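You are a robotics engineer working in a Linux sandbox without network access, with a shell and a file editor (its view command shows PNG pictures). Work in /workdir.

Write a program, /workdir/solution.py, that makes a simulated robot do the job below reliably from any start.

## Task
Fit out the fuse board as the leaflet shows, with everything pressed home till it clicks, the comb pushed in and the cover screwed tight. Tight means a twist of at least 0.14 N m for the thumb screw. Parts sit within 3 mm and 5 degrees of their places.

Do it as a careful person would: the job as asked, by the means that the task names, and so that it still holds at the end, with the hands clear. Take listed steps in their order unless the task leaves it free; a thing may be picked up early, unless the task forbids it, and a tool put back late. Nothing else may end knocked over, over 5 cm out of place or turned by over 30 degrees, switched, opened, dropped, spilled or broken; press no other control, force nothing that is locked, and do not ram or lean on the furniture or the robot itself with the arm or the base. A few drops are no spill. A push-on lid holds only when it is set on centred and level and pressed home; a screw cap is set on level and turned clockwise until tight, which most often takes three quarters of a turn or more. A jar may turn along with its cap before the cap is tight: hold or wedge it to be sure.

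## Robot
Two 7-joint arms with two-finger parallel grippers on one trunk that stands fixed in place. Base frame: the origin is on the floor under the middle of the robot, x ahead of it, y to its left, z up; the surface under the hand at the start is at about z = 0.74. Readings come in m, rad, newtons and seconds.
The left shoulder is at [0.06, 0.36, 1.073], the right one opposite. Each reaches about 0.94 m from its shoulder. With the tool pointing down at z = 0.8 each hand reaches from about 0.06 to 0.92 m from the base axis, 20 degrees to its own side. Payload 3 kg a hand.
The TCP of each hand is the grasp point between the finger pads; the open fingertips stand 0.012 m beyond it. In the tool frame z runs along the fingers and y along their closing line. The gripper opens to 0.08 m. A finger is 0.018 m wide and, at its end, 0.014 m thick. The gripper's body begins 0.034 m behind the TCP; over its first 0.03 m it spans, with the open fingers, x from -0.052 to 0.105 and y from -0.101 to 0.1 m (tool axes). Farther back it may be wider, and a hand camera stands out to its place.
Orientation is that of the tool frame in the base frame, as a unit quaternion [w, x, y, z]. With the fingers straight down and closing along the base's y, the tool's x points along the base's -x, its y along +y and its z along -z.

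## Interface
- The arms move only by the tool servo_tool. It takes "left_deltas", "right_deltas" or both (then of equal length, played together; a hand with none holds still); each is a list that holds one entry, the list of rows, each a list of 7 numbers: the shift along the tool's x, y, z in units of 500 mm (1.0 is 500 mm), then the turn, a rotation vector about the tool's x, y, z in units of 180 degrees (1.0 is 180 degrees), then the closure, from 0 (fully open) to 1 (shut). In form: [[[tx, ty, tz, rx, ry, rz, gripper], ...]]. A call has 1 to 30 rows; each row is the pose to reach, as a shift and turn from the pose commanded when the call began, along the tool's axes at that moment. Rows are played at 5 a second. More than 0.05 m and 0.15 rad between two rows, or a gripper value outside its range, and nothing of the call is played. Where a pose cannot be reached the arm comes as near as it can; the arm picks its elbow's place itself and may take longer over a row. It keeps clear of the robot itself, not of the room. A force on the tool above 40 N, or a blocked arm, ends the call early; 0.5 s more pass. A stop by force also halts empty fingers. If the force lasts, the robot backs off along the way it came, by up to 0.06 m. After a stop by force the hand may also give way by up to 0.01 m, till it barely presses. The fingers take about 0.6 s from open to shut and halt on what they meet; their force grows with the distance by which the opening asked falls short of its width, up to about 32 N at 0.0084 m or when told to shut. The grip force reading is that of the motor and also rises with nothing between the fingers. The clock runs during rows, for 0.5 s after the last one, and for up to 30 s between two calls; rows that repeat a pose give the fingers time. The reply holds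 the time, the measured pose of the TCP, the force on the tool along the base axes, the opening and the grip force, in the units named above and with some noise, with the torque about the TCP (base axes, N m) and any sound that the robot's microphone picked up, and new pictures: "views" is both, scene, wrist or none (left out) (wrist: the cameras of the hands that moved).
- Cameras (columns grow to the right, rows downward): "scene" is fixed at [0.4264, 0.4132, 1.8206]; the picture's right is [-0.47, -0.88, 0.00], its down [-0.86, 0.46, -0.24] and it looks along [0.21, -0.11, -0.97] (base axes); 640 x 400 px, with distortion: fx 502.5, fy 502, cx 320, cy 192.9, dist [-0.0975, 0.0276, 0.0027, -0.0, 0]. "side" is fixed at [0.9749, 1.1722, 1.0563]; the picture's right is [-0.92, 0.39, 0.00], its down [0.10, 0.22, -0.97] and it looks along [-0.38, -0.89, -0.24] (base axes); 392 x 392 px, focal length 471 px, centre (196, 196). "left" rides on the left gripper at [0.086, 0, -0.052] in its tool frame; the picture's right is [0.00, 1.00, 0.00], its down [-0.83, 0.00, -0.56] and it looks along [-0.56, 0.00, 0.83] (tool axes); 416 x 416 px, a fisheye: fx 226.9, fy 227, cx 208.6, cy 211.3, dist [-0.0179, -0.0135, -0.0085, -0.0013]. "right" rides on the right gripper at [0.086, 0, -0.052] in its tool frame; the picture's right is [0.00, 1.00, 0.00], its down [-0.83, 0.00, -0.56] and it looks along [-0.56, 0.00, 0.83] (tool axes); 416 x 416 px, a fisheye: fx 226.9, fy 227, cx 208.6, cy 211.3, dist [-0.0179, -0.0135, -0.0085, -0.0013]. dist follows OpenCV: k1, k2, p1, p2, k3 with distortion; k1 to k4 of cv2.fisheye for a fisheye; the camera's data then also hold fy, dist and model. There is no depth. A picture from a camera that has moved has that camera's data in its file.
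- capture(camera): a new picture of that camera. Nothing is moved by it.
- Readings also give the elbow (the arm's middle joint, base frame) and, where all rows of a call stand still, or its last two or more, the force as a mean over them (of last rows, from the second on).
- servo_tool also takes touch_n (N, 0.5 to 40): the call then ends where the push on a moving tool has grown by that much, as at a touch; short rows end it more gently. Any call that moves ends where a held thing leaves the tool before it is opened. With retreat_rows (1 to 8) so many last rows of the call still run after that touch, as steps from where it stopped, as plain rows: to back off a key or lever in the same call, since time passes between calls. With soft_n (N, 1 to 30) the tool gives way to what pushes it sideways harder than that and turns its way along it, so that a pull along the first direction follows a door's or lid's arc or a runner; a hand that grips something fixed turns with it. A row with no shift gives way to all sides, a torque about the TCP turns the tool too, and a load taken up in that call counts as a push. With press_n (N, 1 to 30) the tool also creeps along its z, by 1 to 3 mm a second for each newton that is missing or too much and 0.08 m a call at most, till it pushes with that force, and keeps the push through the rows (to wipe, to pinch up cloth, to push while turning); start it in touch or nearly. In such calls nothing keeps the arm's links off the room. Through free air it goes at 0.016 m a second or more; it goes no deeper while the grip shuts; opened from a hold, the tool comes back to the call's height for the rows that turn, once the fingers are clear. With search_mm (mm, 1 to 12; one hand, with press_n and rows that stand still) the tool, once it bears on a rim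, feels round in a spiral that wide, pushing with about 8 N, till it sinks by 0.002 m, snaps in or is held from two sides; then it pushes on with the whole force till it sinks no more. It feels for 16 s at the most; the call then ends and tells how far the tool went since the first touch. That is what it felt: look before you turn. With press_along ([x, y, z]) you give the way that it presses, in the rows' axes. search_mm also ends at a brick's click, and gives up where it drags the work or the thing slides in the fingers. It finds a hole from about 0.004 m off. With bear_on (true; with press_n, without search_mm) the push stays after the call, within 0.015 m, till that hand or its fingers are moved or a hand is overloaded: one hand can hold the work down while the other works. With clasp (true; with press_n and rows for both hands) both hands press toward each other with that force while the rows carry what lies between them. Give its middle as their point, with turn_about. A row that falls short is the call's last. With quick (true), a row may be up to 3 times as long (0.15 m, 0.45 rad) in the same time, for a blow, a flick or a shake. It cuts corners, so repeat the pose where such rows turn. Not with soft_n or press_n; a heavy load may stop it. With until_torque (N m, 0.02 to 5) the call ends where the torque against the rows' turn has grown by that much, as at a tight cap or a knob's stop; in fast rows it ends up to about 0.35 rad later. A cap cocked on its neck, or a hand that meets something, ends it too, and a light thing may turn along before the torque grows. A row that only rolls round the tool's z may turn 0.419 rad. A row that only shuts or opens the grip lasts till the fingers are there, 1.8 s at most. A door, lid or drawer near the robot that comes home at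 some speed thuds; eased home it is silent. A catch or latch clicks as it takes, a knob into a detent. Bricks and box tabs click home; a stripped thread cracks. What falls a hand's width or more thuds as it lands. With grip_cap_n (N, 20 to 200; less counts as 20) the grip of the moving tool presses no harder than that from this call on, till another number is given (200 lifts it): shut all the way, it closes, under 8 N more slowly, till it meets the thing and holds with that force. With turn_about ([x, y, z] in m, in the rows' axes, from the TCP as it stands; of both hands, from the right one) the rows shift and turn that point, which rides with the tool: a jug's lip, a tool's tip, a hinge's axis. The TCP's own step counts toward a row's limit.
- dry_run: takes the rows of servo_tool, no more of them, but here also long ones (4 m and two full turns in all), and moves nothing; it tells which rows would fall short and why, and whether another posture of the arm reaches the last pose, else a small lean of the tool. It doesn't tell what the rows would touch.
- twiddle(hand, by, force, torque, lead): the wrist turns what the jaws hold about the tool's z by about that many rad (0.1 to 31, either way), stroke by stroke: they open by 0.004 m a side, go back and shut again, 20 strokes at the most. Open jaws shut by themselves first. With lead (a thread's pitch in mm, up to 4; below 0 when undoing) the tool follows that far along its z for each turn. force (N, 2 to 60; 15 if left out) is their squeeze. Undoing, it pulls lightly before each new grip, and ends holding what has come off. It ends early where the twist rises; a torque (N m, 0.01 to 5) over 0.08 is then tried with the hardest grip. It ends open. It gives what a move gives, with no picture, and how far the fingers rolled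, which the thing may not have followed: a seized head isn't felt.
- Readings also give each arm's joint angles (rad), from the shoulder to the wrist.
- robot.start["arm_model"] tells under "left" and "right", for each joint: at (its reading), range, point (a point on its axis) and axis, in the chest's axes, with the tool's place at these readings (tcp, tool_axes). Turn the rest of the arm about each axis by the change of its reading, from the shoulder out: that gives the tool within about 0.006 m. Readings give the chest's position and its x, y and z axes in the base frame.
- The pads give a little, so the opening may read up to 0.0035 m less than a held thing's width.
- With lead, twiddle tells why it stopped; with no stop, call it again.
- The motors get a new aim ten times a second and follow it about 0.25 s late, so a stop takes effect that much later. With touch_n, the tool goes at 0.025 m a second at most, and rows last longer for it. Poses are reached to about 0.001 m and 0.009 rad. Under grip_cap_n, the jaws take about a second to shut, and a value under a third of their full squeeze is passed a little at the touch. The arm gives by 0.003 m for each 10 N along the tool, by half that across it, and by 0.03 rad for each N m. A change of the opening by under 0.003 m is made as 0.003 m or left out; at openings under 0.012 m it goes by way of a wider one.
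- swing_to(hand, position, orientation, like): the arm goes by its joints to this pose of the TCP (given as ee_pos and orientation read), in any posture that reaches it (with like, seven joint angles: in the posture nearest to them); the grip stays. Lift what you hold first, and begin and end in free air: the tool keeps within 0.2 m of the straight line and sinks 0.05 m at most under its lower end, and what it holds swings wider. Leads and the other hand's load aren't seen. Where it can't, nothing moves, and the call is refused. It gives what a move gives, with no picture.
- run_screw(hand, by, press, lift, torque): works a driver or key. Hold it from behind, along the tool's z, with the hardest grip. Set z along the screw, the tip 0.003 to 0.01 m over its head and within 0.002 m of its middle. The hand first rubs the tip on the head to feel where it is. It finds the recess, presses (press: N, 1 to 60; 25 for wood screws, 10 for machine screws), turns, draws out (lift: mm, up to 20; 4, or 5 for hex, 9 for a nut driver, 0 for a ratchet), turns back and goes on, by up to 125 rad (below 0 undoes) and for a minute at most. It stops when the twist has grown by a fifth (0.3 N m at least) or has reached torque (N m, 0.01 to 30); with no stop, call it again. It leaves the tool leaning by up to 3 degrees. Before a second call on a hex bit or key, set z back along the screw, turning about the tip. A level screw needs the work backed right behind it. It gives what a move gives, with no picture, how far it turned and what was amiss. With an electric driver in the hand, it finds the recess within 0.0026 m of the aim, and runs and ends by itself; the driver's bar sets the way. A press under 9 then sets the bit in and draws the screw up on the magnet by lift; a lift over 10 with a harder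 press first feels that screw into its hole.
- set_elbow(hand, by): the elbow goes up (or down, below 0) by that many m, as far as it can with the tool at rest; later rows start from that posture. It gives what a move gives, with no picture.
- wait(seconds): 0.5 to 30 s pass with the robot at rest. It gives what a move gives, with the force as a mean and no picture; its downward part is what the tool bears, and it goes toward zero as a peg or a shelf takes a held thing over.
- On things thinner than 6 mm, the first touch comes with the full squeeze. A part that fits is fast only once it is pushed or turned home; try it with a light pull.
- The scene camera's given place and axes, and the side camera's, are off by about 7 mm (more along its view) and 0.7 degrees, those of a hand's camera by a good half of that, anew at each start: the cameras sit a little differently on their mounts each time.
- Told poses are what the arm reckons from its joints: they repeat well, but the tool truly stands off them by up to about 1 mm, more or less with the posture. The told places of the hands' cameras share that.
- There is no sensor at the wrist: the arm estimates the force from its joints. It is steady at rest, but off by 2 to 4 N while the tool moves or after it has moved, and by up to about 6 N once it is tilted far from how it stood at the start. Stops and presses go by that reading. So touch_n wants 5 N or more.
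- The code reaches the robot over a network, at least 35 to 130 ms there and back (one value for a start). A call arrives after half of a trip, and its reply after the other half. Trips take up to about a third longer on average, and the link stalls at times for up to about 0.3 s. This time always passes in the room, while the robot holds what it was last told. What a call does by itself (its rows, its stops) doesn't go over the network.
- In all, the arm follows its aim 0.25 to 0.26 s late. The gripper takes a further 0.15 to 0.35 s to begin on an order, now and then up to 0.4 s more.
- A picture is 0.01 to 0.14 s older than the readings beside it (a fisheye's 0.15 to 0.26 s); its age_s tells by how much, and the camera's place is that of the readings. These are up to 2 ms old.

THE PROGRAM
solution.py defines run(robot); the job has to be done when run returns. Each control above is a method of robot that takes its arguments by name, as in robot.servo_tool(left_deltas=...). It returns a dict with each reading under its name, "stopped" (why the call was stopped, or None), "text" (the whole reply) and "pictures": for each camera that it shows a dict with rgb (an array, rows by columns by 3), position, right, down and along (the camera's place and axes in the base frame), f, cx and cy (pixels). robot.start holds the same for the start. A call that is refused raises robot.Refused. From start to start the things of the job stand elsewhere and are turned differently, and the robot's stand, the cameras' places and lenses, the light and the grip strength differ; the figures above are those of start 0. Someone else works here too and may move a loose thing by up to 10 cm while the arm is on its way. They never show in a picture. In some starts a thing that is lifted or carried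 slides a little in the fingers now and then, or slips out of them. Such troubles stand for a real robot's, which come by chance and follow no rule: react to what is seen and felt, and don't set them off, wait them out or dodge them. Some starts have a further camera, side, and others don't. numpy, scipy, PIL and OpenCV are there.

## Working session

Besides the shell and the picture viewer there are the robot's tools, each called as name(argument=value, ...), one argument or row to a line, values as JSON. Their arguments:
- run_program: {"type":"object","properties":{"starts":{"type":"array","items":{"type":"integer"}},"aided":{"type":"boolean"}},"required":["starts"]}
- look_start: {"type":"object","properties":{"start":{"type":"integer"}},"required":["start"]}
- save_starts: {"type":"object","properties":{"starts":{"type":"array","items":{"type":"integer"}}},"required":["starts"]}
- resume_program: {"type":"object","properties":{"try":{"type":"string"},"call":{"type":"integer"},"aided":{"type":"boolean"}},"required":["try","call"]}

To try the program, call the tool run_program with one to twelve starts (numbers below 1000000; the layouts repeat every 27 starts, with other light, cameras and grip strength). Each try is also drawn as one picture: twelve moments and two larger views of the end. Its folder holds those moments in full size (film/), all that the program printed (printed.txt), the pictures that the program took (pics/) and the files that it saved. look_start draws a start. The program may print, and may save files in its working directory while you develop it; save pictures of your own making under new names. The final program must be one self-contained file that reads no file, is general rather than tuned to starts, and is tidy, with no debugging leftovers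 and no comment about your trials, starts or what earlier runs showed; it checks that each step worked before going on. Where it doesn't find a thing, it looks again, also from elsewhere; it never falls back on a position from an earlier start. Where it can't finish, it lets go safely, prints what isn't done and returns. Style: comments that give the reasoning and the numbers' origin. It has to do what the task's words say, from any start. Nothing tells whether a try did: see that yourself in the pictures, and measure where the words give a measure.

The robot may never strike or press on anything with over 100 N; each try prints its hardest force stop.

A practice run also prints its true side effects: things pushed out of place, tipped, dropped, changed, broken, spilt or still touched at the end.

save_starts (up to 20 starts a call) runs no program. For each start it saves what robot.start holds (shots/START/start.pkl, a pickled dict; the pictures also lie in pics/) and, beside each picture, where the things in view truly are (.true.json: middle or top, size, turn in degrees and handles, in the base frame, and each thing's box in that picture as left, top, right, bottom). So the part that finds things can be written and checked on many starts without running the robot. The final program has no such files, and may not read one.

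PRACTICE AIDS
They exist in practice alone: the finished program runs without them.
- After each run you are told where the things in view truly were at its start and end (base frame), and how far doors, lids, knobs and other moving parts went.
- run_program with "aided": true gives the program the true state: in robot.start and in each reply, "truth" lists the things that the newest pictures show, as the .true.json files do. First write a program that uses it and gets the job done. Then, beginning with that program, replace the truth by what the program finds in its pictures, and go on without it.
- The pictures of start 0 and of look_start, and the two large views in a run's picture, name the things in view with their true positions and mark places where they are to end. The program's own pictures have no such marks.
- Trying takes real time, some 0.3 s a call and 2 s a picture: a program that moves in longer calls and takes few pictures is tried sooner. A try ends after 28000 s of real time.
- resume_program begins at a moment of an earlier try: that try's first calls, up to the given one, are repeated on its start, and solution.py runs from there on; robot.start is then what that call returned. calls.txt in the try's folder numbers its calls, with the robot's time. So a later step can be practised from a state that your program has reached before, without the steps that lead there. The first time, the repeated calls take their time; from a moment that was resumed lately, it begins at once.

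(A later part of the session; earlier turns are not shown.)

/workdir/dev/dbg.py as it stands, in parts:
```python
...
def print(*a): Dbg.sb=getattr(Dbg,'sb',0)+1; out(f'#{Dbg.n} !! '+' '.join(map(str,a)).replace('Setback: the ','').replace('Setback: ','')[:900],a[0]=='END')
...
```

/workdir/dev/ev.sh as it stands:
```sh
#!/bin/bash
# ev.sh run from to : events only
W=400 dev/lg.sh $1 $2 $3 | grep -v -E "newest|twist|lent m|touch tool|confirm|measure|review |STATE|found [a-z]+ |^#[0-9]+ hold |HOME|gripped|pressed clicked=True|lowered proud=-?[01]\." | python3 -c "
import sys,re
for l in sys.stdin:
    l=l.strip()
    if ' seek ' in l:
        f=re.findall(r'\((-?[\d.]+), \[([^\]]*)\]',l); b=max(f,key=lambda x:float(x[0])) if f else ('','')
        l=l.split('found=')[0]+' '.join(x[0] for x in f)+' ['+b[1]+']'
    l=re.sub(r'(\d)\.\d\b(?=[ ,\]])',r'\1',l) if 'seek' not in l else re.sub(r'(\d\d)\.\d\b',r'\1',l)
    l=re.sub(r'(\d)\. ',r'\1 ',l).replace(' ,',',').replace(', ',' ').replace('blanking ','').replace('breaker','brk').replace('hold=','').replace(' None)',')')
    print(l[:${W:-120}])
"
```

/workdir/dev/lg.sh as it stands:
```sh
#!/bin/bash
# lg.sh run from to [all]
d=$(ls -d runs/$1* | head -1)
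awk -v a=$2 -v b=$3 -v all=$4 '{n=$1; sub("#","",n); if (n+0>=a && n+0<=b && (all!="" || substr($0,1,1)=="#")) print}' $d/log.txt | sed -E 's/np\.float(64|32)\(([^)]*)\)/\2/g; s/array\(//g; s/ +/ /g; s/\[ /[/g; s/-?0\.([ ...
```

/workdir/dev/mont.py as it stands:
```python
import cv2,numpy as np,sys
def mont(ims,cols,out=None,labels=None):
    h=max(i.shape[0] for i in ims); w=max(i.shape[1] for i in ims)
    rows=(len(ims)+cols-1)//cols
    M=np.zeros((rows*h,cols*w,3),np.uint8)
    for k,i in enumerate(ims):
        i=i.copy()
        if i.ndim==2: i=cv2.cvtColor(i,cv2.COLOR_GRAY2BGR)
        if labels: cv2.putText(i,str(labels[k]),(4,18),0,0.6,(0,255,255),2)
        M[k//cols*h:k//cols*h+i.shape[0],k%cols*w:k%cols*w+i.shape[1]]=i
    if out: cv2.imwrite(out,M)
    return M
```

```bash
cd /workdir && W=150 dev/ev.sh 041_start24 500 750 | head -120
```

```text
#506 DROP thumb screw 3 carry box=[-30 -107 96.]
#507 !! dropped
#513 seek thumb screw 3 1.02 [545 368 750 -54 102 -110]
#513 seek thumb screw 4 0.75 [375 318 737 28 69 81]
#513 plan thumb screw 3 (5 [0 -10 28 -107 107 34]) 34 0)
#515 !! thumb screw 3 is not where it was
#523 seek thumb screw 3 0.47 [177 115 771 -14 -179 -0.0]
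#547 seek thumb screw 3 1.16 [764 145 749 86 -29 -29]
#547 plan thumb screw 3 (10 [0 -4 20 -68 68 69]) 34 0)
#557 set down thumb screw 3 at=[431 137 749 -40 101 -101]
#568 seek thumb screw 3 1.35 [431 136 749 85 33 33]
#570 plan thumb screw 3 (7 [0 -8 28 -100 100 41]) 34 0)
#584 lowered proud=11.31 entry=[0 0 4 0 0 0 ] at=[-0 -0 11 0 0 -0]
#587 felt proud=0.89 at=[-0 -2 0 0 -0 -0]
#589 skip tighten
#589 plan thumb screw 4 None
#589 drag thumb screw 4 tool=[751 117 771 66 167 0 ] step=[37 40 0 ] room=-52.24
#589 slide step=[-35 30 0 0 0 0] room=17.11
#601 plan thumb screw 4 None
#601 drag thumb screw 4 tool=[754 133 773 -64 -158 -5] step=[-105 -45 0 ] room=-1.2
#601 slide step=[-40 25 0 0 0 0] room=59.33
#612 plan thumb screw 4 None
#612 drag thumb screw 4 tool=[754 133 773 -64 -158 -5] step=[-147 -63 0 ] room=4.0
#622 seek thumb screw 4 1.17 [736 114 771 -33 176 -0.0]
#622 plan thumb screw 4 (9 [-1 1 20 0 0 120 ]) 34 0)
#629 DROP thumb screw 4 lift box=[48 213 79.]
#630 !! dropped
#637 seek thumb screw 4 1.33 [724 71 749 15 119 119]
#637 plan thumb screw 4 None
#637 drag thumb screw 4 tool=[728 90 774 124 -94 35] step=[-73 -31 0 ] room=4.0
#650 seek thumb screw 4 1.3 [719 75 749 11 121 121]
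#650 plan thumb screw 4 None
#650 drag thumb screw 4 tool=[717 96 773 -64 -158 -5] step=[-73 -31 0 ] room=4.0
#660 seek thumb screw 4 1.29 [709 79 749 5.6 124 124]
#660 plan thumb screw 4 None
#660 drag thumb screw 4 tool=[705 108 771 108 143 0 ] step=[-50 -21 0 ] room=4.0
#670 seek thumb screw 4 1.15 [704 78 749 9.2 -115 -113]
#670 plan thumb screw 4 (9 [0 -13 26 -92 92 50]) 34 10)
#684 lowered proud=12.05 entry=[0 0 4 0 0 -60 ] at=[-0 0 12 -0 0 -59]
#687 felt proud=8 at=[-2 -1 8 0 0 -59]
#687 !! thumb screw 4 did not go in
#690 !! thumb screw 4 has slid in the fingers
#696 lowered proud=10.26 entry=[0 0 4 0 0 -120 ] at=[0 0 10 -0 -0 -119]
#699 felt proud=7.43 at=[0 0 7 0 0 -118]
#699 !! thumb screw 4 did not go in
#706 !! thumb screw 4 has slid in the fingers
#716 set down thumb screw 4 at=[423 123 741 -28 69 -120]
#726 seek thumb screw 4 1.3 [426 120 749 85 34 34]
#726 plan thumb screw 4 (7 [0 -8 28 -100 100 41]) 34 0)
#740 lowered proud=11.25 entry=[0 0 4 0 0 -120 ] at=[-0 -0 11 -0 0 -119]
#743 felt proud=0.65 at=[-3 0 0 0 -0 -120]
#745 skip tighten
#746 !! END [] real 2198 setbacks 12
```

```bash
cd /workdir && W=150 dev/ev.sh 041_start13 425 850 | head -150; tail -5 runs/041_start13/printed.txt
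```

```text
#429 DROP thumb screw 1 carry box=[-118 83 95.]
#430 !! dropped
#437 seek thumb screw 1 0.87 [809 286 795 0.3 -0.2 -31]
#437 skip tighten
#437 plan thumb screw 2 (0 [1 1 28 155 90 0 ]) 34 0)
#446 DROP thumb screw 2 carry box=[-83 -14 95.]
#447 !! dropped
#454 seek thumb screw 2 1.08 [495 314 771 164 -72 -0.1]
#454 plan thumb screw 2 (1 [0 0 31 122 122 -10]) 34 0)
#468 lowered proud=9.79 entry=[0 0 4 0 0 60 ] at=[0 0 9 -0 -0 60]
#471 felt proud=0.29 at=[0 -0 0 -0 -0 60]
#474 skip tighten
#474 plan thumb screw 3 (2 [0 0 31 116 -116 20]) 34 0)
#481 DROP thumb screw 3 lift box=[-346 -141 95.]
#482 !! dropped
#489 seek thumb screw 3 0.44 [798 310 804 0.0 -0.0 17]
#511 seek thumb screw 3 0.57 [984 230 740 -0.0 0.0 -4.9]
#511 !! thumb screw 3 was not found
#518 seek thumb screw 3 0.53 [808 295 809 -35 -31 -12]
#541 seek thumb screw 3 0.42 [620 -326 740 -0.0 -0.0 -37]
#541 !! thumb screw 3 was not found
#548 seek thumb screw 3 0.32 [801 313 814 89 11 11]
#571 seek thumb screw 3 0.56 [458 380 749 81 -45 -45]
#571 !! thumb screw 3 was not found
#578 seek thumb screw 3 0.31 [793 268 814 38 103 103]
#602 seek thumb screw 3 0.64 [383 319 748 61 -48 28]
#603 plan thumb screw 3 (5 [0 -2 28 -109 109 31]) 34 0)
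#606 !! thumb screw 3 is not where it was
#613 seek thumb screw 3 0.72 [180 83 773 170 26 17]
#613 plan thumb screw 3 (13 [-2 -1 17 -11 44 28]) 34 0)
#615 !! thumb screw 3 is not where it was
#623 seek thumb screw 3 0.41 [326 269 737 -3.7 71 -148]
#641 !! left arm fell short
#651 seek thumb screw 3 0.62 [1146 682 749 62 78 78]
#651 plan thumb screw 3 (14 [-1 1 15 11 43 -28]) 34 0)
#663 set down thumb screw 3 at=[433 128 760 68 88 -9]
#673 seek thumb screw 3 1.21 [432 132 749 85 34 34]
#673 plan thumb screw 3 (7 [0 -8 28 -100 100 41]) 34 0)
#685 !! box is not where it was
#699 lowered proud=10.11 entry=[0 0 4 0 0 -60 ] at=[-0 -0 10 0 0 -60 ]
#702 felt proud=0.62 at=[0 -0 0 0 0 -59]
#704 skip tighten
#704 plan thumb screw 4 None
#704 drag thumb screw 4 tool=None step=None room=-inf
#704 !! thumb screw 4 is out of the hand's reach where it seems to be
#711 seek thumb screw 4 0.83 [1171 693 743 15 -65 58]
#712 plan thumb screw 4 None
#712 drag thumb screw 4 tool=None step=None room=-inf
#712 !! thumb screw 4 is out of the hand's reach where it seems to be
#719 seek thumb screw 4 0.72 [1243 732 749 68 -69 -69]
#719 plan thumb screw 4 None
#719 drag thumb screw 4 tool=None step=None room=-inf
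#719 !! thumb screw 4 is out of the hand's reach where it seems to be
#726 seek thumb screw 4 0.86 [1237 744 749 80 -48 -48]
#726 plan thumb screw 4 None
#726 drag thumb screw 4 tool=None step=None room=-inf
#726 !! thumb screw 4 is out of the hand's reach where it seems to be
#733 seek thumb screw 4 0.85 [1039 949 769 108 -84 -47]
#733 plan thumb screw 4 None
#733 drag thumb screw 4 tool=None step=None room=-inf
#733 !! thumb screw 4 is out of the hand's reach where it seems to be
#740 seek thumb screw 4 0.63 [1124 941 749 84 -35 -35]
#740 plan thumb screw 4 None
#740 drag thumb screw 4 tool=None step=None room=-inf
#740 !! thumb screw 4 is out of the hand's reach where it seems to be
#747 seek thumb screw 4 0.91 [1125 941 749 84 -36 -36]
#747 plan thumb screw 4 None
#747 drag thumb screw 4 tool=None step=None room=-inf
#747 !! thumb screw 4 is out of the hand's reach where it seems to be
#754 seek thumb screw 4 0.77 [1236 752 749 84 -36 -36]
#754 plan thumb screw 4 None
#754 drag thumb screw 4 tool=None step=None room=-inf
#754 !! thumb screw 4 is out of the hand's reach where it seems to be
#761 seek thumb screw 4 0.93 [1242 746 749 80 -47 -47]
#761 plan thumb screw 4 None
#761 drag thumb screw 4 tool=None step=None room=-inf
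#761 !! thumb screw 4 is out of the hand's reach where it seems to be
#768 seek thumb screw 4 0.88 [1237 747 749 81 -45 -45]
#768 plan thumb screw 4 None
#768 drag thumb screw 4 tool=None step=None room=-inf
#768 !! thumb screw 4 is out of the hand's reach where it seems to be
#775 seek thumb screw 4 0.74 [1248 750 736 -65 -65 125]
#775 plan thumb screw 4 None
#775 drag thumb screw 4 tool=None step=None room=-inf
#775 !! thumb screw 4 is out of the hand's reach where it seems to be
#782 seek thumb screw 4 0.82 [1178 702 749 87 -25 -25]
#782 plan thumb screw 4 None
#782 drag thumb screw 4 tool=None step=None room=-inf
#782 !! thumb screw 4 is out of the hand's reach where it seems to be
#789 seek thumb screw 4 0.85 [1189 694 749 78 -52 -52]
#789 plan thumb screw 4 None
#789 drag thumb screw 4 tool=None step=None room=-inf
#789 !! thumb screw 4 is out of the hand's reach where it seems to be
#796 seek thumb screw 4 0.75 [1177 702 749 88 -22 -22]
#796 plan thumb screw 4 None
#796 drag thumb screw 4 tool=None step=None room=-inf
#796 !! thumb screw 4 is out of the hand's reach where it seems to be
#803 seek thumb screw 4 0.9 [1184 697 749 83 -41 -41]
#803 plan thumb screw 4 None
#803 drag thumb screw 4 tool=None step=None room=-inf
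#803 !! thumb screw 4 is out of the hand's reach where it seems to be
#810 seek thumb screw 4 0.8 [1188 697 745 -42 -86 90]
#810 plan thumb screw 4 None
#810 drag thumb screw 4 tool=None step=None room=-inf
#810 !! thumb screw 4 is out of the hand's reach where it seems to be
#817 seek thumb screw 4 0.86 [1187 694 749 80 -48 -48]
#817 plan thumb screw 4 None
#817 drag thumb screw 4 tool=None step=None room=-inf
#817 !! thumb screw 4 is out of the hand's reach where it seems to be
#824 seek thumb screw 4 0.81 [1189 688 749 76 -56 -56]
#824 plan thumb screw 4 None
#824 drag thumb screw 4 tool=None step=None room=-inf
#824 !! thumb screw 4 is out of the hand's reach where it seems to be
#831 seek thumb screw 4 0.82 [1185 694 749 80 -48 -48]
#831 plan thumb screw 4 None
#831 drag thumb screw 4 tool=None step=None room=-inf
#831 !! thumb screw 4 is out of the hand's reach where it seems to be
#838 seek thumb screw 4 0.93 [1186 696 749 81 -44 -44]
#838 plan thumb screw 4 None
#838 drag thumb screw 4 tool=None step=None room=-inf
#838 !! thumb screw 4 is out of the hand's reach where it seems to be
#845 seek thumb screw 4 0.85 [1188 693 749 79 -49 -49]
#846 !! END ['thumb screw 4'] real 3681 setbacks 32
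#846 !! END ['thumb screw 4'] real 3681 setbacks 32
```

```bash
cd /workdir && cat src/70_scene.py
```

```text
# --------------------------------------------------------------------------------------
# What is known about the bench, and how the left hand gets about in it and looks at it.
# --------------------------------------------------------------------------------------

FULL = BENCH + 82 * MM  # the top of the full box; of the things as they are laid out, only the leaflet is higher
COVER_TOP = 64.5 * MM  # above the bench, once the cover is on
OVER_LEAFLET = BENCH + 0.33
# Merits: a thing in plain view has 1.2 to 1.6 at its true pose, one in shade or before its own
# colour 0.7 and more. On its wrong side it may reach 1.3, and at a wrong place 0.5.
SURE, LIKELY, FOUND = 1.4, 1.15, 0.6
GRIPPED = (0.01, 0.0003, 0.01, 0.01, 0.2, 0.01)  # a held part can only slide and turn between the pads
LENT = (0.01, 0.002, 0.01, 0.015, 0.2, 0.015)  # seen from the other arm, the errors of both add to that
DROOPING = (0.01, 0.001, 0.01, 0.04, 0.2, 0.02)
UNMOVED = (0.0005, 1, 0.0005, 1, 0.01, 1)
COMPASS = np.array([spin(z=k * np.pi / 8)[:3, 0] for k in range(16)])
LEVELS = 20  # voxels of 4 mm, up to the top of the full box


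class Scene:
    def __init__(self, robot):
        self.robot = robot
        self.arm, self.helper = Arm(robot, "left"), Arm(robot, "right")
        self.camera = Camera(robot.start["pictures"]["left"])
        self.box, self.leaflet = Thing("box", box_shape()), Thing("leaflet", leaflet_shape())
        self.rack = Thing("rack", rack_shape())
        self.parts = leaflet_order(self.box)
        self.bench = None
        self.reserved = []  # (shape, pose) of the hand where it needs room, which is to be kept free
        self.held = None  # the part in the hand
        self.in_hand = None  # and its pose in the tool frame
        self.lent = self.in_helper = None  # the same for the right hand
        self.stalls = 0  # how often the part has not gone in since it was last gripped; after two, it is set down
        self.doubted = pose()  # where pictures last seemed not to show the box, since a part went home
        self.chance = np.random.default_rng(0)  # so that a second look comes from other sides

    def known(self, *without):
        return [t for t in (self.box, self.leaflet, self.rack, *self.parts)
                if t.pose is not None and t not in (self.held, self.lent, *without)]

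    def solids(self, *without):
        return [(t.shape, t.pose) for t in self.known(*without)]

    def missing(self):
        return [p for p in self.parts if p.pose is None and not p.home]

    def is_covered(self):
        return any(p.home for p in self.parts if isinstance(p, Cover))

    # Getting about

    def body(self, tool):
        """The hand, and what it holds, as (shape, pose)."""
        hand = hand_shape(round(self.arm.opening / MM)), tool
        return [hand] + ([(self.held.shape, tool @ self.in_hand)] if self.held else [])

    def cruise(self):
        """A height that clears all but the leaflet. A part that has fallen may lie on top of the others."""
        tops = [apply(T, shape.corners)[:, 2].max() for shape, T in self.solids(self.leaflet)]
        return max([FULL] + tops + [FULL + p.shape.radius for p in self.missing() if p.guess is not None]) + 13 * MM

    def above(self, tool, level=None):
        """The tool raised or lowered so that all that moves with it is just above the things, or a level.
        A held part gets the room to droop by 6 degrees."""
        hand, *load = (apply(T, shape.corners) for shape, T in self.body(tool))
        lows = [hand[:, 2]] + [c[:, 2] - 0.1 * np.linalg.norm(c[:, :2] - tool[:2, 3], axis=1) for c in load]
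        return shift(z=(level or self.cruise()) - min(map(min, lows))) @ tool

    def is_free(self, tool, relief):
        return all(relief.headroom(shape, T[:3, :3], T[None, :3, 3])[0] > 2 * MM for shape, T in self.body(tool))

    def rise(self, level=None):
        """Goes up to above the things. Where there is room, a held part is drawn in on the way:
        if it should fall, it has to stay on the bench and within the arm's reach of 0.87 m."""
        def safety(tool):
            middle = apply(tool @ self.in_hand, self.held.shape.middle)
            return min(self.bench.margin(middle), 0.87 - np.linalg.norm((middle - self.arm.points[0])[:2]), 0.12)

        way, top = [self.arm.pose], self.above(self.arm.pose, level)[2, 3]
        relief = Relief(self.solids(), 10 * MM) if self.held else None
        while (left := top - way[-1][2, 3]) > 3 * MM:
            T = way[-1]
            if self.held:
                aside = [X for X in (shift(*step) @ T for step in 25 * MM * COMPASS) if self.is_free(X, relief)]
                T = max([T] + aside, key=safety)
            way.append(shift(z=min(left, 16 * MM)) @ T)
        if way[1:]:
            self.arm.follow(way[1:])

    def travel(self, goal):
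        """Goes to a pose above the things, bending the way round the leaflet where needed."""
        route = [max(T, self.above(T), key=lambda X: X[2, 3]) for T in self.arm.route(goal)[:-1]] + [goal]
        wide, narrow = (Relief(self.solids(), gap) for gap in (12 * MM, 1 * MM))
        if not self.is_free(goal, narrow):
            raise NoWay("the hand has no room at a pose")
        bulge = np.sqrt(np.sin(np.pi * np.arange(1, len(route) + 1) / len(route)).clip(0))
        away = -self.leaflet.pose[:3, 1] if self.leaflet.pose is not None else UP
        for relief, detour in itertools.product((wide, narrow), (0, 0.03, 0.06, 0.1, 0.15)):
            way = [shift(*(share * detour * away)) @ T for share, T in zip(bulge, route)]
            if all(self.is_free(T, relief) for T in way[:-1]):
                return self.arm.move(*way)
        raise NoWay("there is no free way")

    def descend(self, goal, force=8):
        """Goes to a pose among the things, feeling its way. Returns how far it stayed short."""
        stopped = self.arm.follow([goal], touch_n=force)
        if stopped and "changed by as much" not in stopped:
            raise Setback(stopped)
        return np.linalg.norm(goal[:3, 3] - self.arm.pose[:3, 3])

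    # Looking

    def look(self):
        """A picture from where the hand is. It also shows whether a held part has slid."""
        picture = self.robot.capture(camera="left")["pictures"]["left"]
        hand = [(hand_shape(round(self.arm.opening / MM), False), self.arm.pose)]
        if self.held:
            self.check_hold(View(self.camera, picture, hand))
        return View(self.camera, picture, hand + self.body(self.arm.pose)[1:])

    def look_from(self, tools, count=99):
        """Pictures from so many of the poses as can be reached."""
        views = []
        for tool in tools:
            if len(views) < count:
                with contextlib.suppress(NoWay):
                    self.travel(max(tool, self.above(tool), key=lambda T: T[2, 3]))
                    views.append(self.look())
        return views

    def viewpoint(self, point, height, turn):
        """A tool pose above a point, drawn in to where the arm is at ease."""
        shoulder = self.arm.points[0, :2]
        bearing = np.arctan2(*(point[:2] - shoulder)[::-1])
        radius = np.clip(np.linalg.norm(point[:2] - shoulder), 0.37, 0.76)
        return shift(*shoulder, BENCH + height) @ spin(z=bearing) @ shift(x=radius) @ spin(z=turn) @ DOWN

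    def overview(self, turn):
        """Pictures of all that the left arm can reach, from above the leaflet's top."""
        stops = (0.45, 30), (0.7, 22), (0.7, 0), (0.45, 0), (0.45, -30), (0.45, -55), (0.7, -45), (0.7, -22)
        points = [self.arm.points[0] + spin(z=bearing * DEG)[:3, 0] * radius for radius, bearing in stops]
        return self.look_from([self.viewpoint(point, 0.34, turn) for point in points])

    def look_round(self, point):
        """Pictures of a place from four sides; from higher up where the leaflet is in the way."""
        views = []
        for turn in (np.array([-135, -45, 45, 135]) + self.chance.uniform(-10, 10, 4)) * DEG:
            # The camera looks ahead of the fingers, so the hand stands back a little.
            views += self.look_from([self.viewpoint(point, height, turn) @ shift(x=back) for height, back in
                                     ((0.16, 0.04), (0.16, 0), (0.24, 0.04), (0.24, 0), (0.34, 0))], 1)
        return views

    def look_at_box(self):
        """Measures the box from over each end, or else from the sides."""
        stops = (100, 90), (-100, 90), (0, 0), (0, 180)
        self.measure(self.box, self.look_from(
            [self.box.pose @ shift_mm(x, -10, 130) @ spin(z=turn * DEG) @ DOWN for x, turn in stops], 2))

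    def measure(self, thing, views):
        """Refines a thing's pose by new pictures. If they do not show it there, it is lost."""
        search = Search(views, self.solids(thing))
        if thing is self.box and not search.nearest(thing.shape, thing.pose):
            return  # the camera looks away from it
        merit, T = search.relocate(thing.shape, thing.pose)
        note("measure", thing.name, merit=merit, edges=search.edge_support(thing.shape, T), moved=mm(inverse(thing.pose) @ T))
        snap(views, thing.shape, T, self.solids(thing))
        # Someone may have moved it between the pictures, so the newest one has to show it by itself.
        search.layers = search.layers[-1:]
        note("newest", merit=search.merit(thing.shape, T), edges=search.edge_support(thing.shape, T), sees=len(search.nearest(thing.shape, T)))
        sees = search.nearest(thing.shape, T)
        if thing is not self.box:
            if merit < FOUND or sees and search.merit(thing.shape, T) < 0.8 * FOUND:
                raise thing.lose("is not where it was")
        # The box fills the picture, so its colours fit even when it has been moved: edges decide.
        elif merit < FOUND or sees and search.edge_support(thing.shape, T) < 0.27:
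            # Very close views can mislead. If a look from all sides has since found it unmoved, that counts.
            if apart(T, self.doubted)[0] > 4 * MM:
                self.doubted = T
                raise thing.lose("is not where it was")
        thing.pose = T

    def find_held(self, search, shape, tool, expected, slack):
        """The pose of a shape between the pads of the hand at `tool`, and whether it has slid there."""
        def change(T, other):
            return np.divide(apart(inverse(T) @ tool, inverse(other) @ tool), (MM, DEG))

        views, large = [layer.view for layer in search.layers], shape.radius > 0.1
        found = [fit(shape, expected, views, search.known, np.minimum(slack, UNMOVED), tool)]
        if search.edge_support(shape, found[0]) < 0.62:
            # A small part turns about the line through the pads; a large one also droops from them.
            turns = itertools.product(range(-12, 13, 4), range(-10, 11, 5), [0], (0, 5)) if large else \
                itertools.product([0], range(-30, 31, 10), (-5, 0, 5), (0, 6))
            for droop, turn, x, z in turns:
                T = tool @ shift_mm(x, 0, z) @ spin(x=droop * DEG, y=turn * DEG) @ inverse(tool) @ expected
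                T = fit(shape, T, views, search.known, DROOPING if large else slack, tool, (12, 9, 6, 4, 3, 2, 1.5))
                if all((change(T, other) > (0.5, 0.5)).any() for other in found):
                    found.append(T)
        # One picture tells a small part's pose only to 3 mm and 4 degrees, so beyond that it has to fit
        # clearly better. Edges decide: by their colour, the black pads could pass for a knob.
        moves = np.array([change(T, expected) for T in found])
        slid = (moves > (3, 4)).any(1)
        best = np.argmax(search.evidence(shape, found) - 0.005 * moves.sum(1) - (0 if large else 0.12 * slid))
        return found[best], slid[best]

    def check_hold(self, view):
        """Finds the held part between the fingers. If it has slid, the step has to be thought over."""
        part, tool = self.held, self.arm.pose
        search = Search([view], self.solids())
        T, slid = self.find_held(search, part.shape, tool, tool @ self.in_hand, GRIPPED)
        note("hold", part.name, gain=search.colour_gain(part.shape, T)[0], edges=search.edge_support(part.shape, T), moved=mm(inverse(tool) @ T @ inverse(self.in_hand)))
        snap([view], part.shape, T, search.known)
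        # A true pose has a third of its edges at least, and its colours explain something.
        if search.edge_support(part.shape, T) + min(search.colour_gain(part.shape, T)[0], 0.1) < 0.27:
            if self.stalls < 2:
                self.stalls = 2
                raise Setback(f"the {part.name} does not lie in the fingers as it should")
        elif slid:
            self.in_hand = inverse(tool) @ T
            raise Setback(f"the {part.name} has slid in the fingers")
        elif isinstance(part, Cover):
            # It fills the picture, so this is better than the pose from before the grip.
            self.in_hand = inverse(tool) @ T

    # Finding

    def on_bench(self, points):
        """Whether points are over the bench. The leaflet is left out, as it shows pictures of the parts."""
        local = apply(inverse(self.leaflet.pose), points)
        return (self.bench.margin(points) > 0) & ((local[..., 1] < 15 * MM) | (abs(local[..., 0]) > self.leaflet.shape.high[0]))

    def survey(self):
        """Finds the box, calibrates the camera on it, and then finds everything else."""
        box, leaflet = self.box, self.leaflet
        self.rise(OVER_LEAFLET)
        self.camera.error, views = np.eye(4), []
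        for turn in (0, 90 * DEG, -60 * DEG):
            box.pose = leaflet.pose = None
            views += self.overview(turn)
            balance(self.camera, views)
            search = Search(views)
            search.set_region(np.array([0.7, 0.3]), 0.55, 0.27, 12 * MM)
            merits = []
            for thing in (box, leaflet):
                merit, thing.pose = search.find(thing.shape, thing.lies, lambda points: points[..., 0] > 0)
                search.explain(thing.shape, thing.pose)
                merits.append(merit)
            note("survey", merits=np.round(merits, 2).tolist())
            if min(merits) > FOUND:
                break
        else:
            raise Setback("the box or the leaflet was not found")

        # x, y, z in the box's frame, the tool's turn, and its lean about its x and y.
        stops = ((0, -60, 340, 90, 0, 0), (100, -20, 150, 90, 0, 0), (-100, -20, 150, 90, 0, 0),
                 (0, -20, 130, 170, 0, 0), (0, -20, 130, 10, 0, 0),
                 (0, -30, 135, 90, 25, 0), (0, -30, 135, 90, -25, 0), (0, -60, 130, 90, 0, 25), (0, 0, 130, 90, 0, -20))
        close = self.look_from([box.pose @ shift_mm(x, y, z) @ spin(z=turn * DEG) @ DOWN @ spin(x=a * DEG, y=b * DEG)
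                                for x, y, z, turn, a, b in stops])
        box.pose = calibrate(self.camera, box.shape, box.pose, close, self.solids(box))
        self.measure(box, close)
        search = Search(views + close, self.solids(leaflet))
        leaflet.pose = search.refine(leaflet.shape, leaflet.pose, LYING)
        search.explain(leaflet.shape, leaflet.pose)
        self.bench = Bench(search, box.pose)
        self.find_standing(search)
        self.bench = Bench(search, box.pose)

    def find_standing(self, search):
        """Finds the parts that stand on the bench; large ones first, as they could hide small ones."""
        def order(part):
            return isinstance(part, Plug), part.shape.mark == PAINT["grey"], -np.prod(part.shape.high - part.shape.low)

        search.set_region(self.box.middle(), 0.52, 0.085, 4 * MM)
        merit, T = search.find(rack_shape(RACK_HOLES), FACES[:1], self.on_bench)
        note("found rack", merit=merit, at=mm(T))
        # These pictures are from far off, and each find is looked at again before it is gripped.
        if merit > FOUND / 2:
            self.rack.pose = T
            search.explain(rack_shape(RACK_HOLES), T)
            for screw, x in zip((p for p in self.parts if isinstance(p, Screw)), RACK_HOLES):
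                screw.pose = T @ shift_mm(x, 0, 6)
        for part in sorted((p for p in self.parts if not isinstance(p, Screw)), key=order):
            merit, T = search.find(part.shape, FACES[:1], self.on_bench)
            note("found", part.name, merit=merit, at=mm(T))
            if merit > FOUND / 2:
                part.pose = T
                search.explain(part.shape, T)

    def seek(self, search, thing, point):
        """The merit and the pose of a thing that may have fallen anyhow near this point."""
        def best():
            worths = search.worths(shape, found)
            # What is at rest neither hangs in the air nor is sunk into something.
            worths -= np.clip([(abs(search.gap(shape, T)) / MM - 2.5) / 25 for T in found], 0, 0.3)
            worths[0] += 0.08
            return worths.max(), found[worths.argmax()]

        def on_cover(points):
            local = abs(apply(inverse(self.box.pose), points)[..., :2])
            return (local < self.box.shape.high[:2]).all(-1) & (local[..., 1] > 28 * MM)

        shape, step = thing.shape, max(4 * MM, thing.shape.radius / 20)
        search.set_region(point, 0.22, 0.15, step)
        merit, T = search.find(shape, thing.lies, self.on_bench)
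        if not thing.loose:
            return merit, T
        # Flat on the bench is the likeliest, and is measured best. It may also be about where it
        # was, or lie on something, or lean against it.
        found = [T, search.refine(shape, search.relocate(shape, thing.guess)[1], LOOSE)]
        levels = round(LEVELS * 4 * MM / step)
        if best()[0] < SURE:
            found.append(search.find(shape, thing.lies, self.on_bench, levels, 12)[1])
        if best()[0] < LIKELY and self.is_covered() and self.box.pose is not None:
            search.set_region(self.box.middle(), 0.16, 0.06, 2.5 * MM, BENCH + COVER_TOP)
            found.append(search.find(shape, thing.lies, on_cover, 1, 40)[1])
        if best()[0] < LIKELY:
            search.set_region(apply(best()[1], shape.middle), shape.radius + 0.04, 0.15, step)
            found.append(search.find(shape, thing.slants, self.on_bench, levels, 12)[1])
        # On another side it may fill the same outline.
        T = best()[1]
        found += [search.refine(shape, T @ turn, LOOSE, (9, 6, 4, 3, 2, 1.5)) for turn in look_alikes(shape)
                  if len(thing.lies) > 1 or turn[2, 2] > 0]
        note("seek", thing.name, found=[(round(float(best()[0]), 2), mm(best()[1]).tolist())])
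        return best()

    def review(self, point):
        """Looks round a point, checks the known things there, and seeks those that are missing."""
        views = self.look_round(point)
        keep(self, views, point)
        parts = [p for p in self.parts if not p.home and p is not self.held]
        # Large things come first, as they hide and carry the small ones.
        for things in ([p for p in parts if isinstance(p, Cover)], [self.box], [p for p in parts if not isinstance(p, Cover)]):
            search = Search(views, self.solids(*things))
            # Nothing else looks like the box, and it has to be found even if it is half hidden.
            enough = 0.7 * FOUND if self.box in things else FOUND
            for thing in things:
                if thing.pose is not None and search.shows(thing.shape, thing.pose):
                    merit, thing.pose = search.relocate(thing.shape, thing.pose)
                    note("review", thing.name, merit=merit)
                    if merit < enough:
                        thing.lose("has been moved")
            for thing in things:
                if thing.pose is not None:
                    search.explain(thing.shape, thing.pose)
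            for thing in things:
                if thing.pose is None and thing.guess is not None and np.linalg.norm((thing.middle() - point)[:2]) < 0.25:
                    merit, T = self.seek(search, thing, point)
                    snap(views, thing.shape, T, search.known, 4)
                    if merit > enough:
                        thing.pose, thing.guess = T, None
                        search.explain(thing.shape, T)

    def find_again(self, thing):
        """Looks for a thing where it was last, and then all over the bench."""
        def untried(points):
            return np.all([self.on_bench(points)] + [np.linalg.norm(points[..., :2] - place[:2], axis=-1) > 0.08
                                                     for place in thing.not_at], 0)

        last = thing.guess
        if last is not None:
            self.review(thing.middle())
        if thing.pose is None:
            search = Search(self.overview(self.chance.uniform(-1.5, 1.5)), self.solids())
            search.set_region(self.bench.points.mean(0), 0.55, 0.1, max(4 * MM, thing.shape.radius / 20))
            levels = 3 if isinstance(thing, Screw) else 1  # it may stand in the rack
            thing.guess = search.find(thing.shape, thing.lies, untried, levels)[1]
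            thing.not_at.append(thing.middle())
            self.review(thing.middle())
        if thing.pose is None:
            thing.guess = last
            raise Setback(f"the {thing.name} was not found")
```

View /workdir/runs/041_start13/film.png

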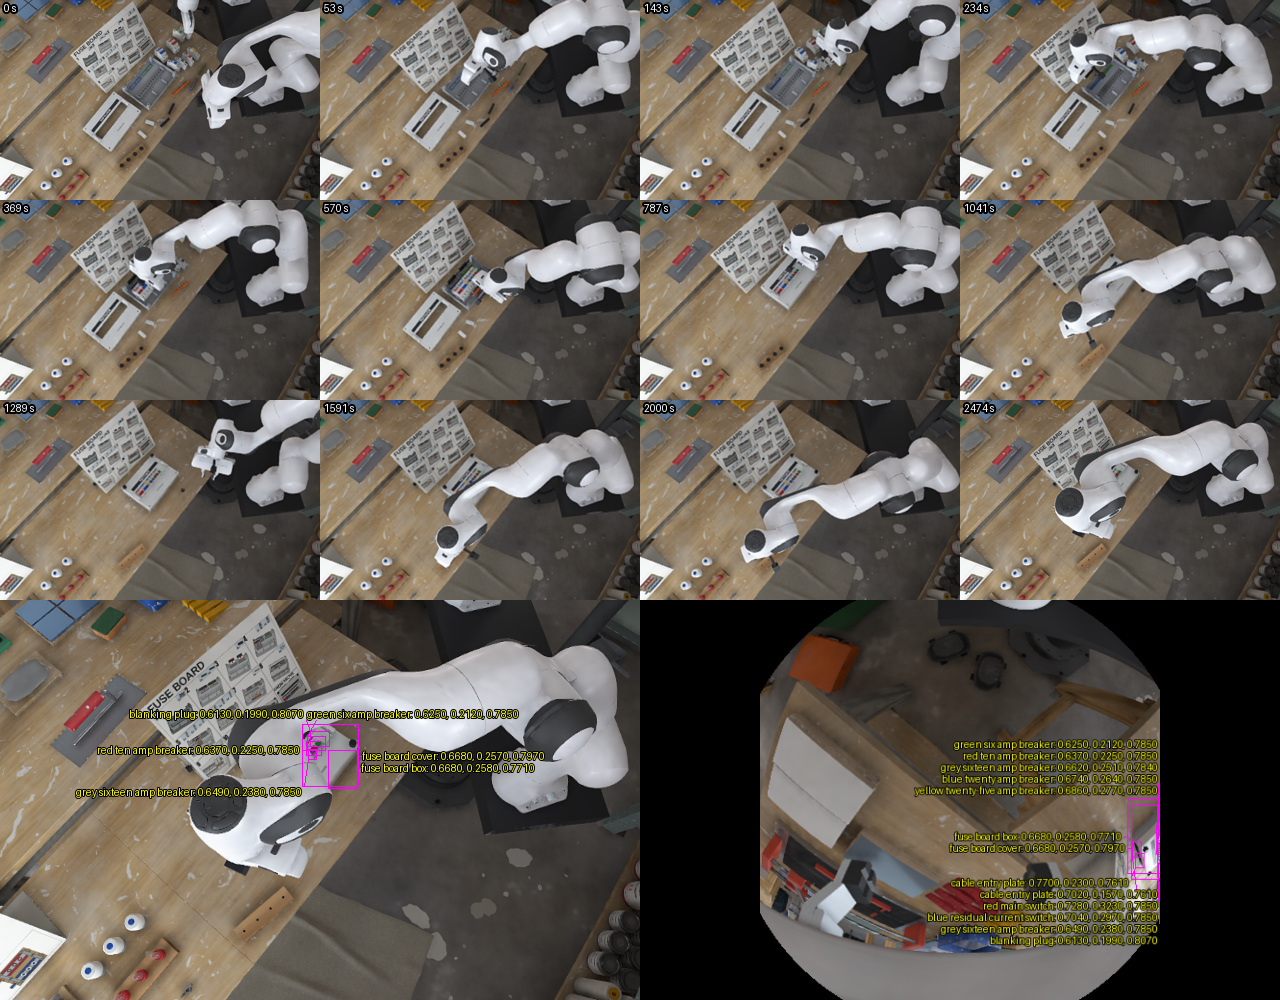

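```bash
cd /workdir && ls runs/041_start13 | head -30; ls runs/041_start13/film; W=200 dev/lg.sh 041_start13 474 490 all
```

```text
calls.txt
film
film.png
fit_0038_001.jpg
fit_0040_002.jpg
fit_0042_003.jpg
fit_0048_004.jpg
fit_0048_005.jpg
fit_0050_006.jpg
fit_0050_007.jpg
fit_0060_008.jpg
fit_0062_009.jpg
fit_0068_010.jpg
fit_0074_011.jpg
fit_0076_012.jpg
fit_0082_013.jpg
fit_0082_014.jpg
fit_0084_015.jpg
fit_0084_016.jpg
fit_0095_017.jpg
fit_0097_018.jpg
fit_0103_019.jpg
fit_0103_020.jpg
fit_0105_021.jpg
fit_0105_022.jpg
fit_0111_023.jpg
fit_0111_024.jpg
fit_0118_025.jpg
fit_0120_026.jpg
fit_0125_027.jpg
00_0s.png
01_53s.png
02_143s.png
03_234s.png
04_369s.png
05_570s.png
06_787s.png
07_1041s.png
08_1289s.png
09_1591s.png
10_2000s.png
11_2474s.png
 474 set_e l t946 by=0.3 p[646.2 114.5 851.1] f[2. -1.3 -1.8] o24.8 j[0.4 -0.2 -2.4] ['left hand out of reach, approached as far as the arm can: row 1']
#474 skip tighten 
#474 HOME thumb screw 2 
#474 STATE 18 real=1022.03
#474 plan thumb screw 3 hold=(2.8, [0 , 0 , 31.6, 116.4, -116.4, 20.5]), 34, 0, None)
 475 servo l t954 p[854.6 680.5 852.2] f[-1.2 -0.6 1.8] o33.8 j[0.2 -0.3 -3. ] 
#476 measure thumb screw 3 m1.2 e0.65 [0.5 1.9 0 0 0 -5.7]
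#476 newest m1.2 e0.65 sees=1
 477 servo l t957 touch_n=8 p[853.6 679.4 802.3] f[-1.1 -0.8 2.2] o33.8 j[0.2 -0.3 -3.2] 
#478 measure thumb screw 3 m1.22 e0.65 [0 0.2 0 0 0 -1.5]
#478 newest m1.21 e0.64 sees=1
 479 servo l t959 touch_n=8 p[852.8 679.9 777.5] f[-1. -0.6 1.6] o33.8 j[0.2 -0.3 -3.2] 
 480 servo l t961 p[852.7 679.8 777.4] f[-0.9 -0.4 1.9] o18.8 j[0.3 -0.3 -3.2] 
#480 gripped left opening=18.8 width=19.8 force=[-0.9 -0.4 2. ]
 481 servo l t963 p[803.3 605.2 866.8] f[0.1 -0.3 0.9] o30.7 j[0.2 -0.3 -3.1] 
#481 DROP thumb screw 3 lift box=[-346. -141. 95.]
 482 servo l t964 p[803.3 605.4 866.9] f[0.1 -0.2 1.3] o0.0 j[0.2 -0.3 -3.1] 
#482 !! dropped
 483 servo l t965 p[803. 605.4 870.9] f[-0.1 -0.3 0.8] o0.0 j[0.2 -0.3 -3.1] 
 484 servo l t969 p[794.5 635. 899.7] f[0.7 -2.1 -0.3] o0.0 j[0.1 -0.1 -2.2] 
 486 servo l t972 p[745.8 615.7 900.9] f[1.3 0.9 0.3] o0.0 j[-0.2 0.1 -0.9] 
 488 servo l t976 p[761.1 563.6 899.9] f[0.2 -0.6 0.7] o0.0 j[-0.4 0.4 0.6] 
#489 seek thumb screw 3 found=[(0.44, [798.3, 310.6, 804.5, 0.0, -0.0, 17.7])]
 490 servo l t991 p[450 586.6 1080.2] f[1.6 -0.9 1. ] o0.0 j[-0.4 -0.1 -1.3] 
```

```bash
cd /workdir && python3 -c "
import cv2,numpy as np
a=[cv2.imread('runs/041_start13/film/'+n) for n in ('06_787s.png','07_1041s.png','08_1289s.png','11_2474s.png')]
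print(a[0].shape)
cv2.imwrite('/tmp/v.png',np.vstack([np.hstack(a[:2]),np.hstack(a[2:])]))"; ls runs/041_start13/pics | awk -F_ '$1>=483 && $1<=492'
```

```text
(400, 640, 3)
484_left.json
484_left.png
486_left.json
486_left.png
488_left.json
488_left.png
```

View /tmp/v.png

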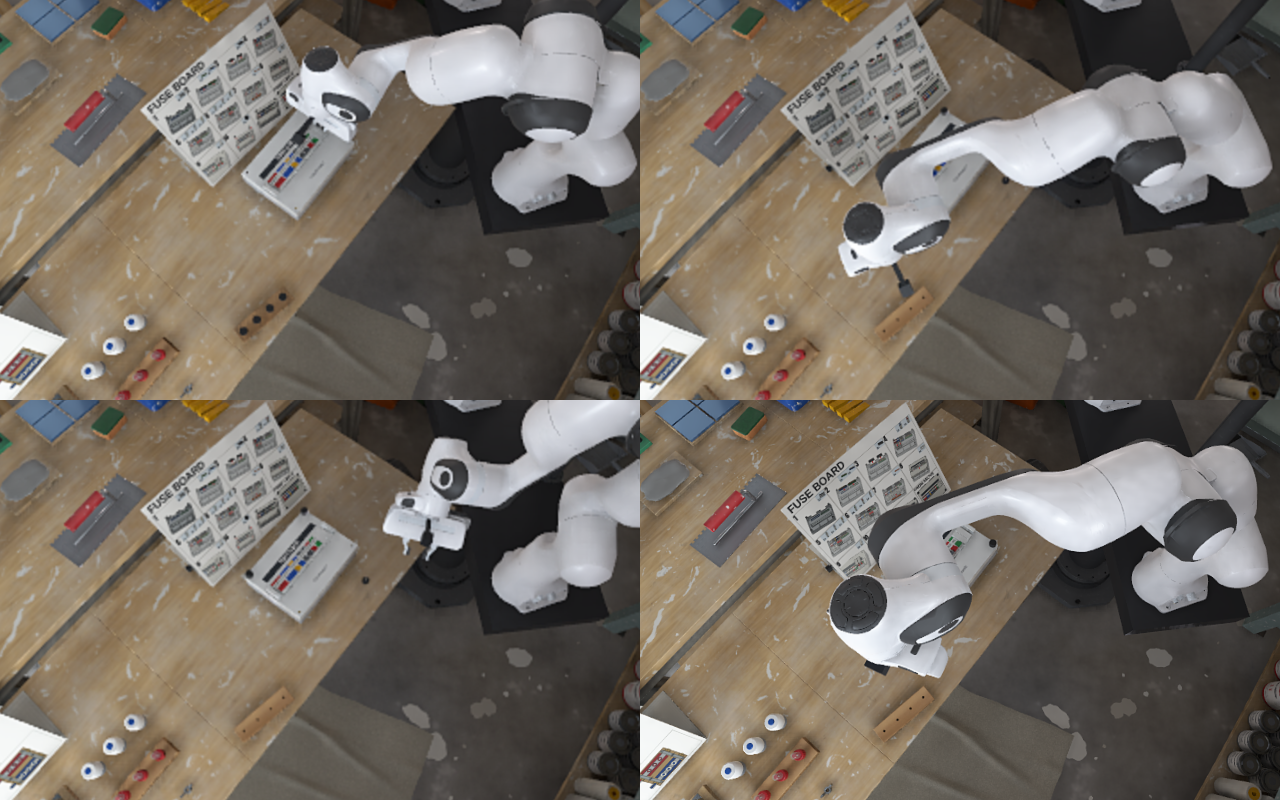

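```bash
cd /workdir && cat runs/041_start13/pics/000_scene.json; echo; cat dev/off.py; ls runs/041_start13/*.pkl | xargs -n1 basename | tr '\n' ' '
```

```text
{"position": [0.6703, 0.6757, 1.7892], "right": [-0.9943, 0.1065, 0.0], "down": [0.1012, 0.9444, -0.313], "along": [-0.0333, -0.3112, -0.9498], "f": 397.3, "cx": 320.0, "cy": 192.9, "fy": 396.9, "dist": [-0.0975, 0.0276, 0.0027, -0.0, 0], "model": "radial", "age_s": 0.019}
# offline helpers
import sys,glob,json,pickle,time
for _f in sorted(glob.glob('/workdir/src/[1-8]*.py')): exec(compile(open(_f).read(),_f,'exec'))
STATE=''
exec(open('/workdir/dev/dbg.py').read())
import builtins; print=builtins.print
def out(line,show=False):
    if VERBOSE: builtins.print(line)
VERBOSE=False
def snap(*a,**k): pass
def keep(*a): pass
sys.path.insert(0,'/workdir/dev')
from mont import mont
STARTS=[0,1,2,3,4,5,8,11,13,16,17,21]
class Fake:
    Refused=KeyError
    def __init__(s,n=0): s.start=pickle.load(open(f'/workdir/shots/{n}/start.pkl','rb'))
def job_from(path):
    st=pickle.load(open(path,'rb')); r=Fake(); r.start={**r.start,**st['start'],'pictures':{'left':{**st['pic'],'rgb':np.zeros((416,416,3))}}}
    job=Job(r); load_state(job,st)
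    V=[View(job.camera,dict(rgb=v['rgb'],position=v['told'][:3,3],right=v['told'][:3,0],down=v['told'][:3,1],along=v['told'][:3,2]),[(hand_shape(round(v['opening']/MM),False),v['tool'])]) for v in st.get('views',[])]
    return job,V,st
def draw(view,things,others=(),k=2):
    im=cv2.resize(view.rgb[...,::-1].astype(np.uint8),None,fx=k,fy=k,interpolation=cv2.INTER_CUBIC)
    for i,(s,T) in enumerate(things):
        e=Edges(view,s,T,things[:i]+things[i+1:]+list(others))
        if not len(e.points): continue
        o,w,_=e.measure(T,2)
        for p,oo,ww in zip(view.camera.pixels(apply(inverse(view.pose)@T,e.points)),o,w):
            cv2.circle(im,tuple(int(x) for x in ((p+.5)*k-.5)*8),5,(0,255,0) if ww>.2 and abs(oo)<1 else (255,0,255),-1,cv2.LINE_AA,3)
    return im[::-1,::-1].copy()
def pic_views(d,cam,first=0,last=9999,opening=80):
    """views from a run's pics folder"""
    V=[]
    for f in sorted(glob.glob(f'{d}/pics/*_left.json'),key=lambda x:int(x.split('/')[-1].split('_')[0])):
        n=int(f.split('/')[-1].split('_')[0])
        if not first<=n<=last: continue
        j=json.load(open(f)); j['rgb']=cv2.imread(f[:-5]+'.png')[...,::-1]
        told=pose(j['position'],np.transpose([j['right'],j['down'],j['along']]))
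        seat=pose((0.086,0,-0.052),np.transpose([[0,1,0],[-0.829,0,-0.559],[-0.559,0,0.829]]))
        v=View(cam,j,[(hand_shape(opening,False),told@inverse(seat))]); v.n=n; V.append(v)
    return V
review_0326.pkl review_0381.pkl review_0437.pkl review_0454.pkl review_0489.pkl review_0511.pkl review_0518.pkl review_0541.pkl review_0548.pkl review_0571.pkl review_0578.pkl review_0602.pkl review_0613.pkl review_0623.pkl review_0651.pkl review_0673.pkl review_0692.pkl review_0711.pkl review_0719.pkl review_0726.pkl review_0733.pkl review_0740.pkl review_0747.pkl review_0754.pkl review_0761.pkl review_0768.pkl review_0775.pkl review_0782.pkl review_0789.pkl review_0796.pkl review_0803.pkl review_0810.pkl review_0817.pkl review_0824.pkl review_0831.pkl review_0838.pkl review_0845.pkl state_1.pkl state_10.pkl state_11.pkl state_12.pkl state_13.pkl state_14.pkl state_15.pkl state_16.pkl state_17.pkl state_18.pkl state_19.pkl state_2.pkl state_3.pkl state_4.pkl state_5.pkl state_6.pkl state_7.pkl state_8.pkl state_9.pkl 
```

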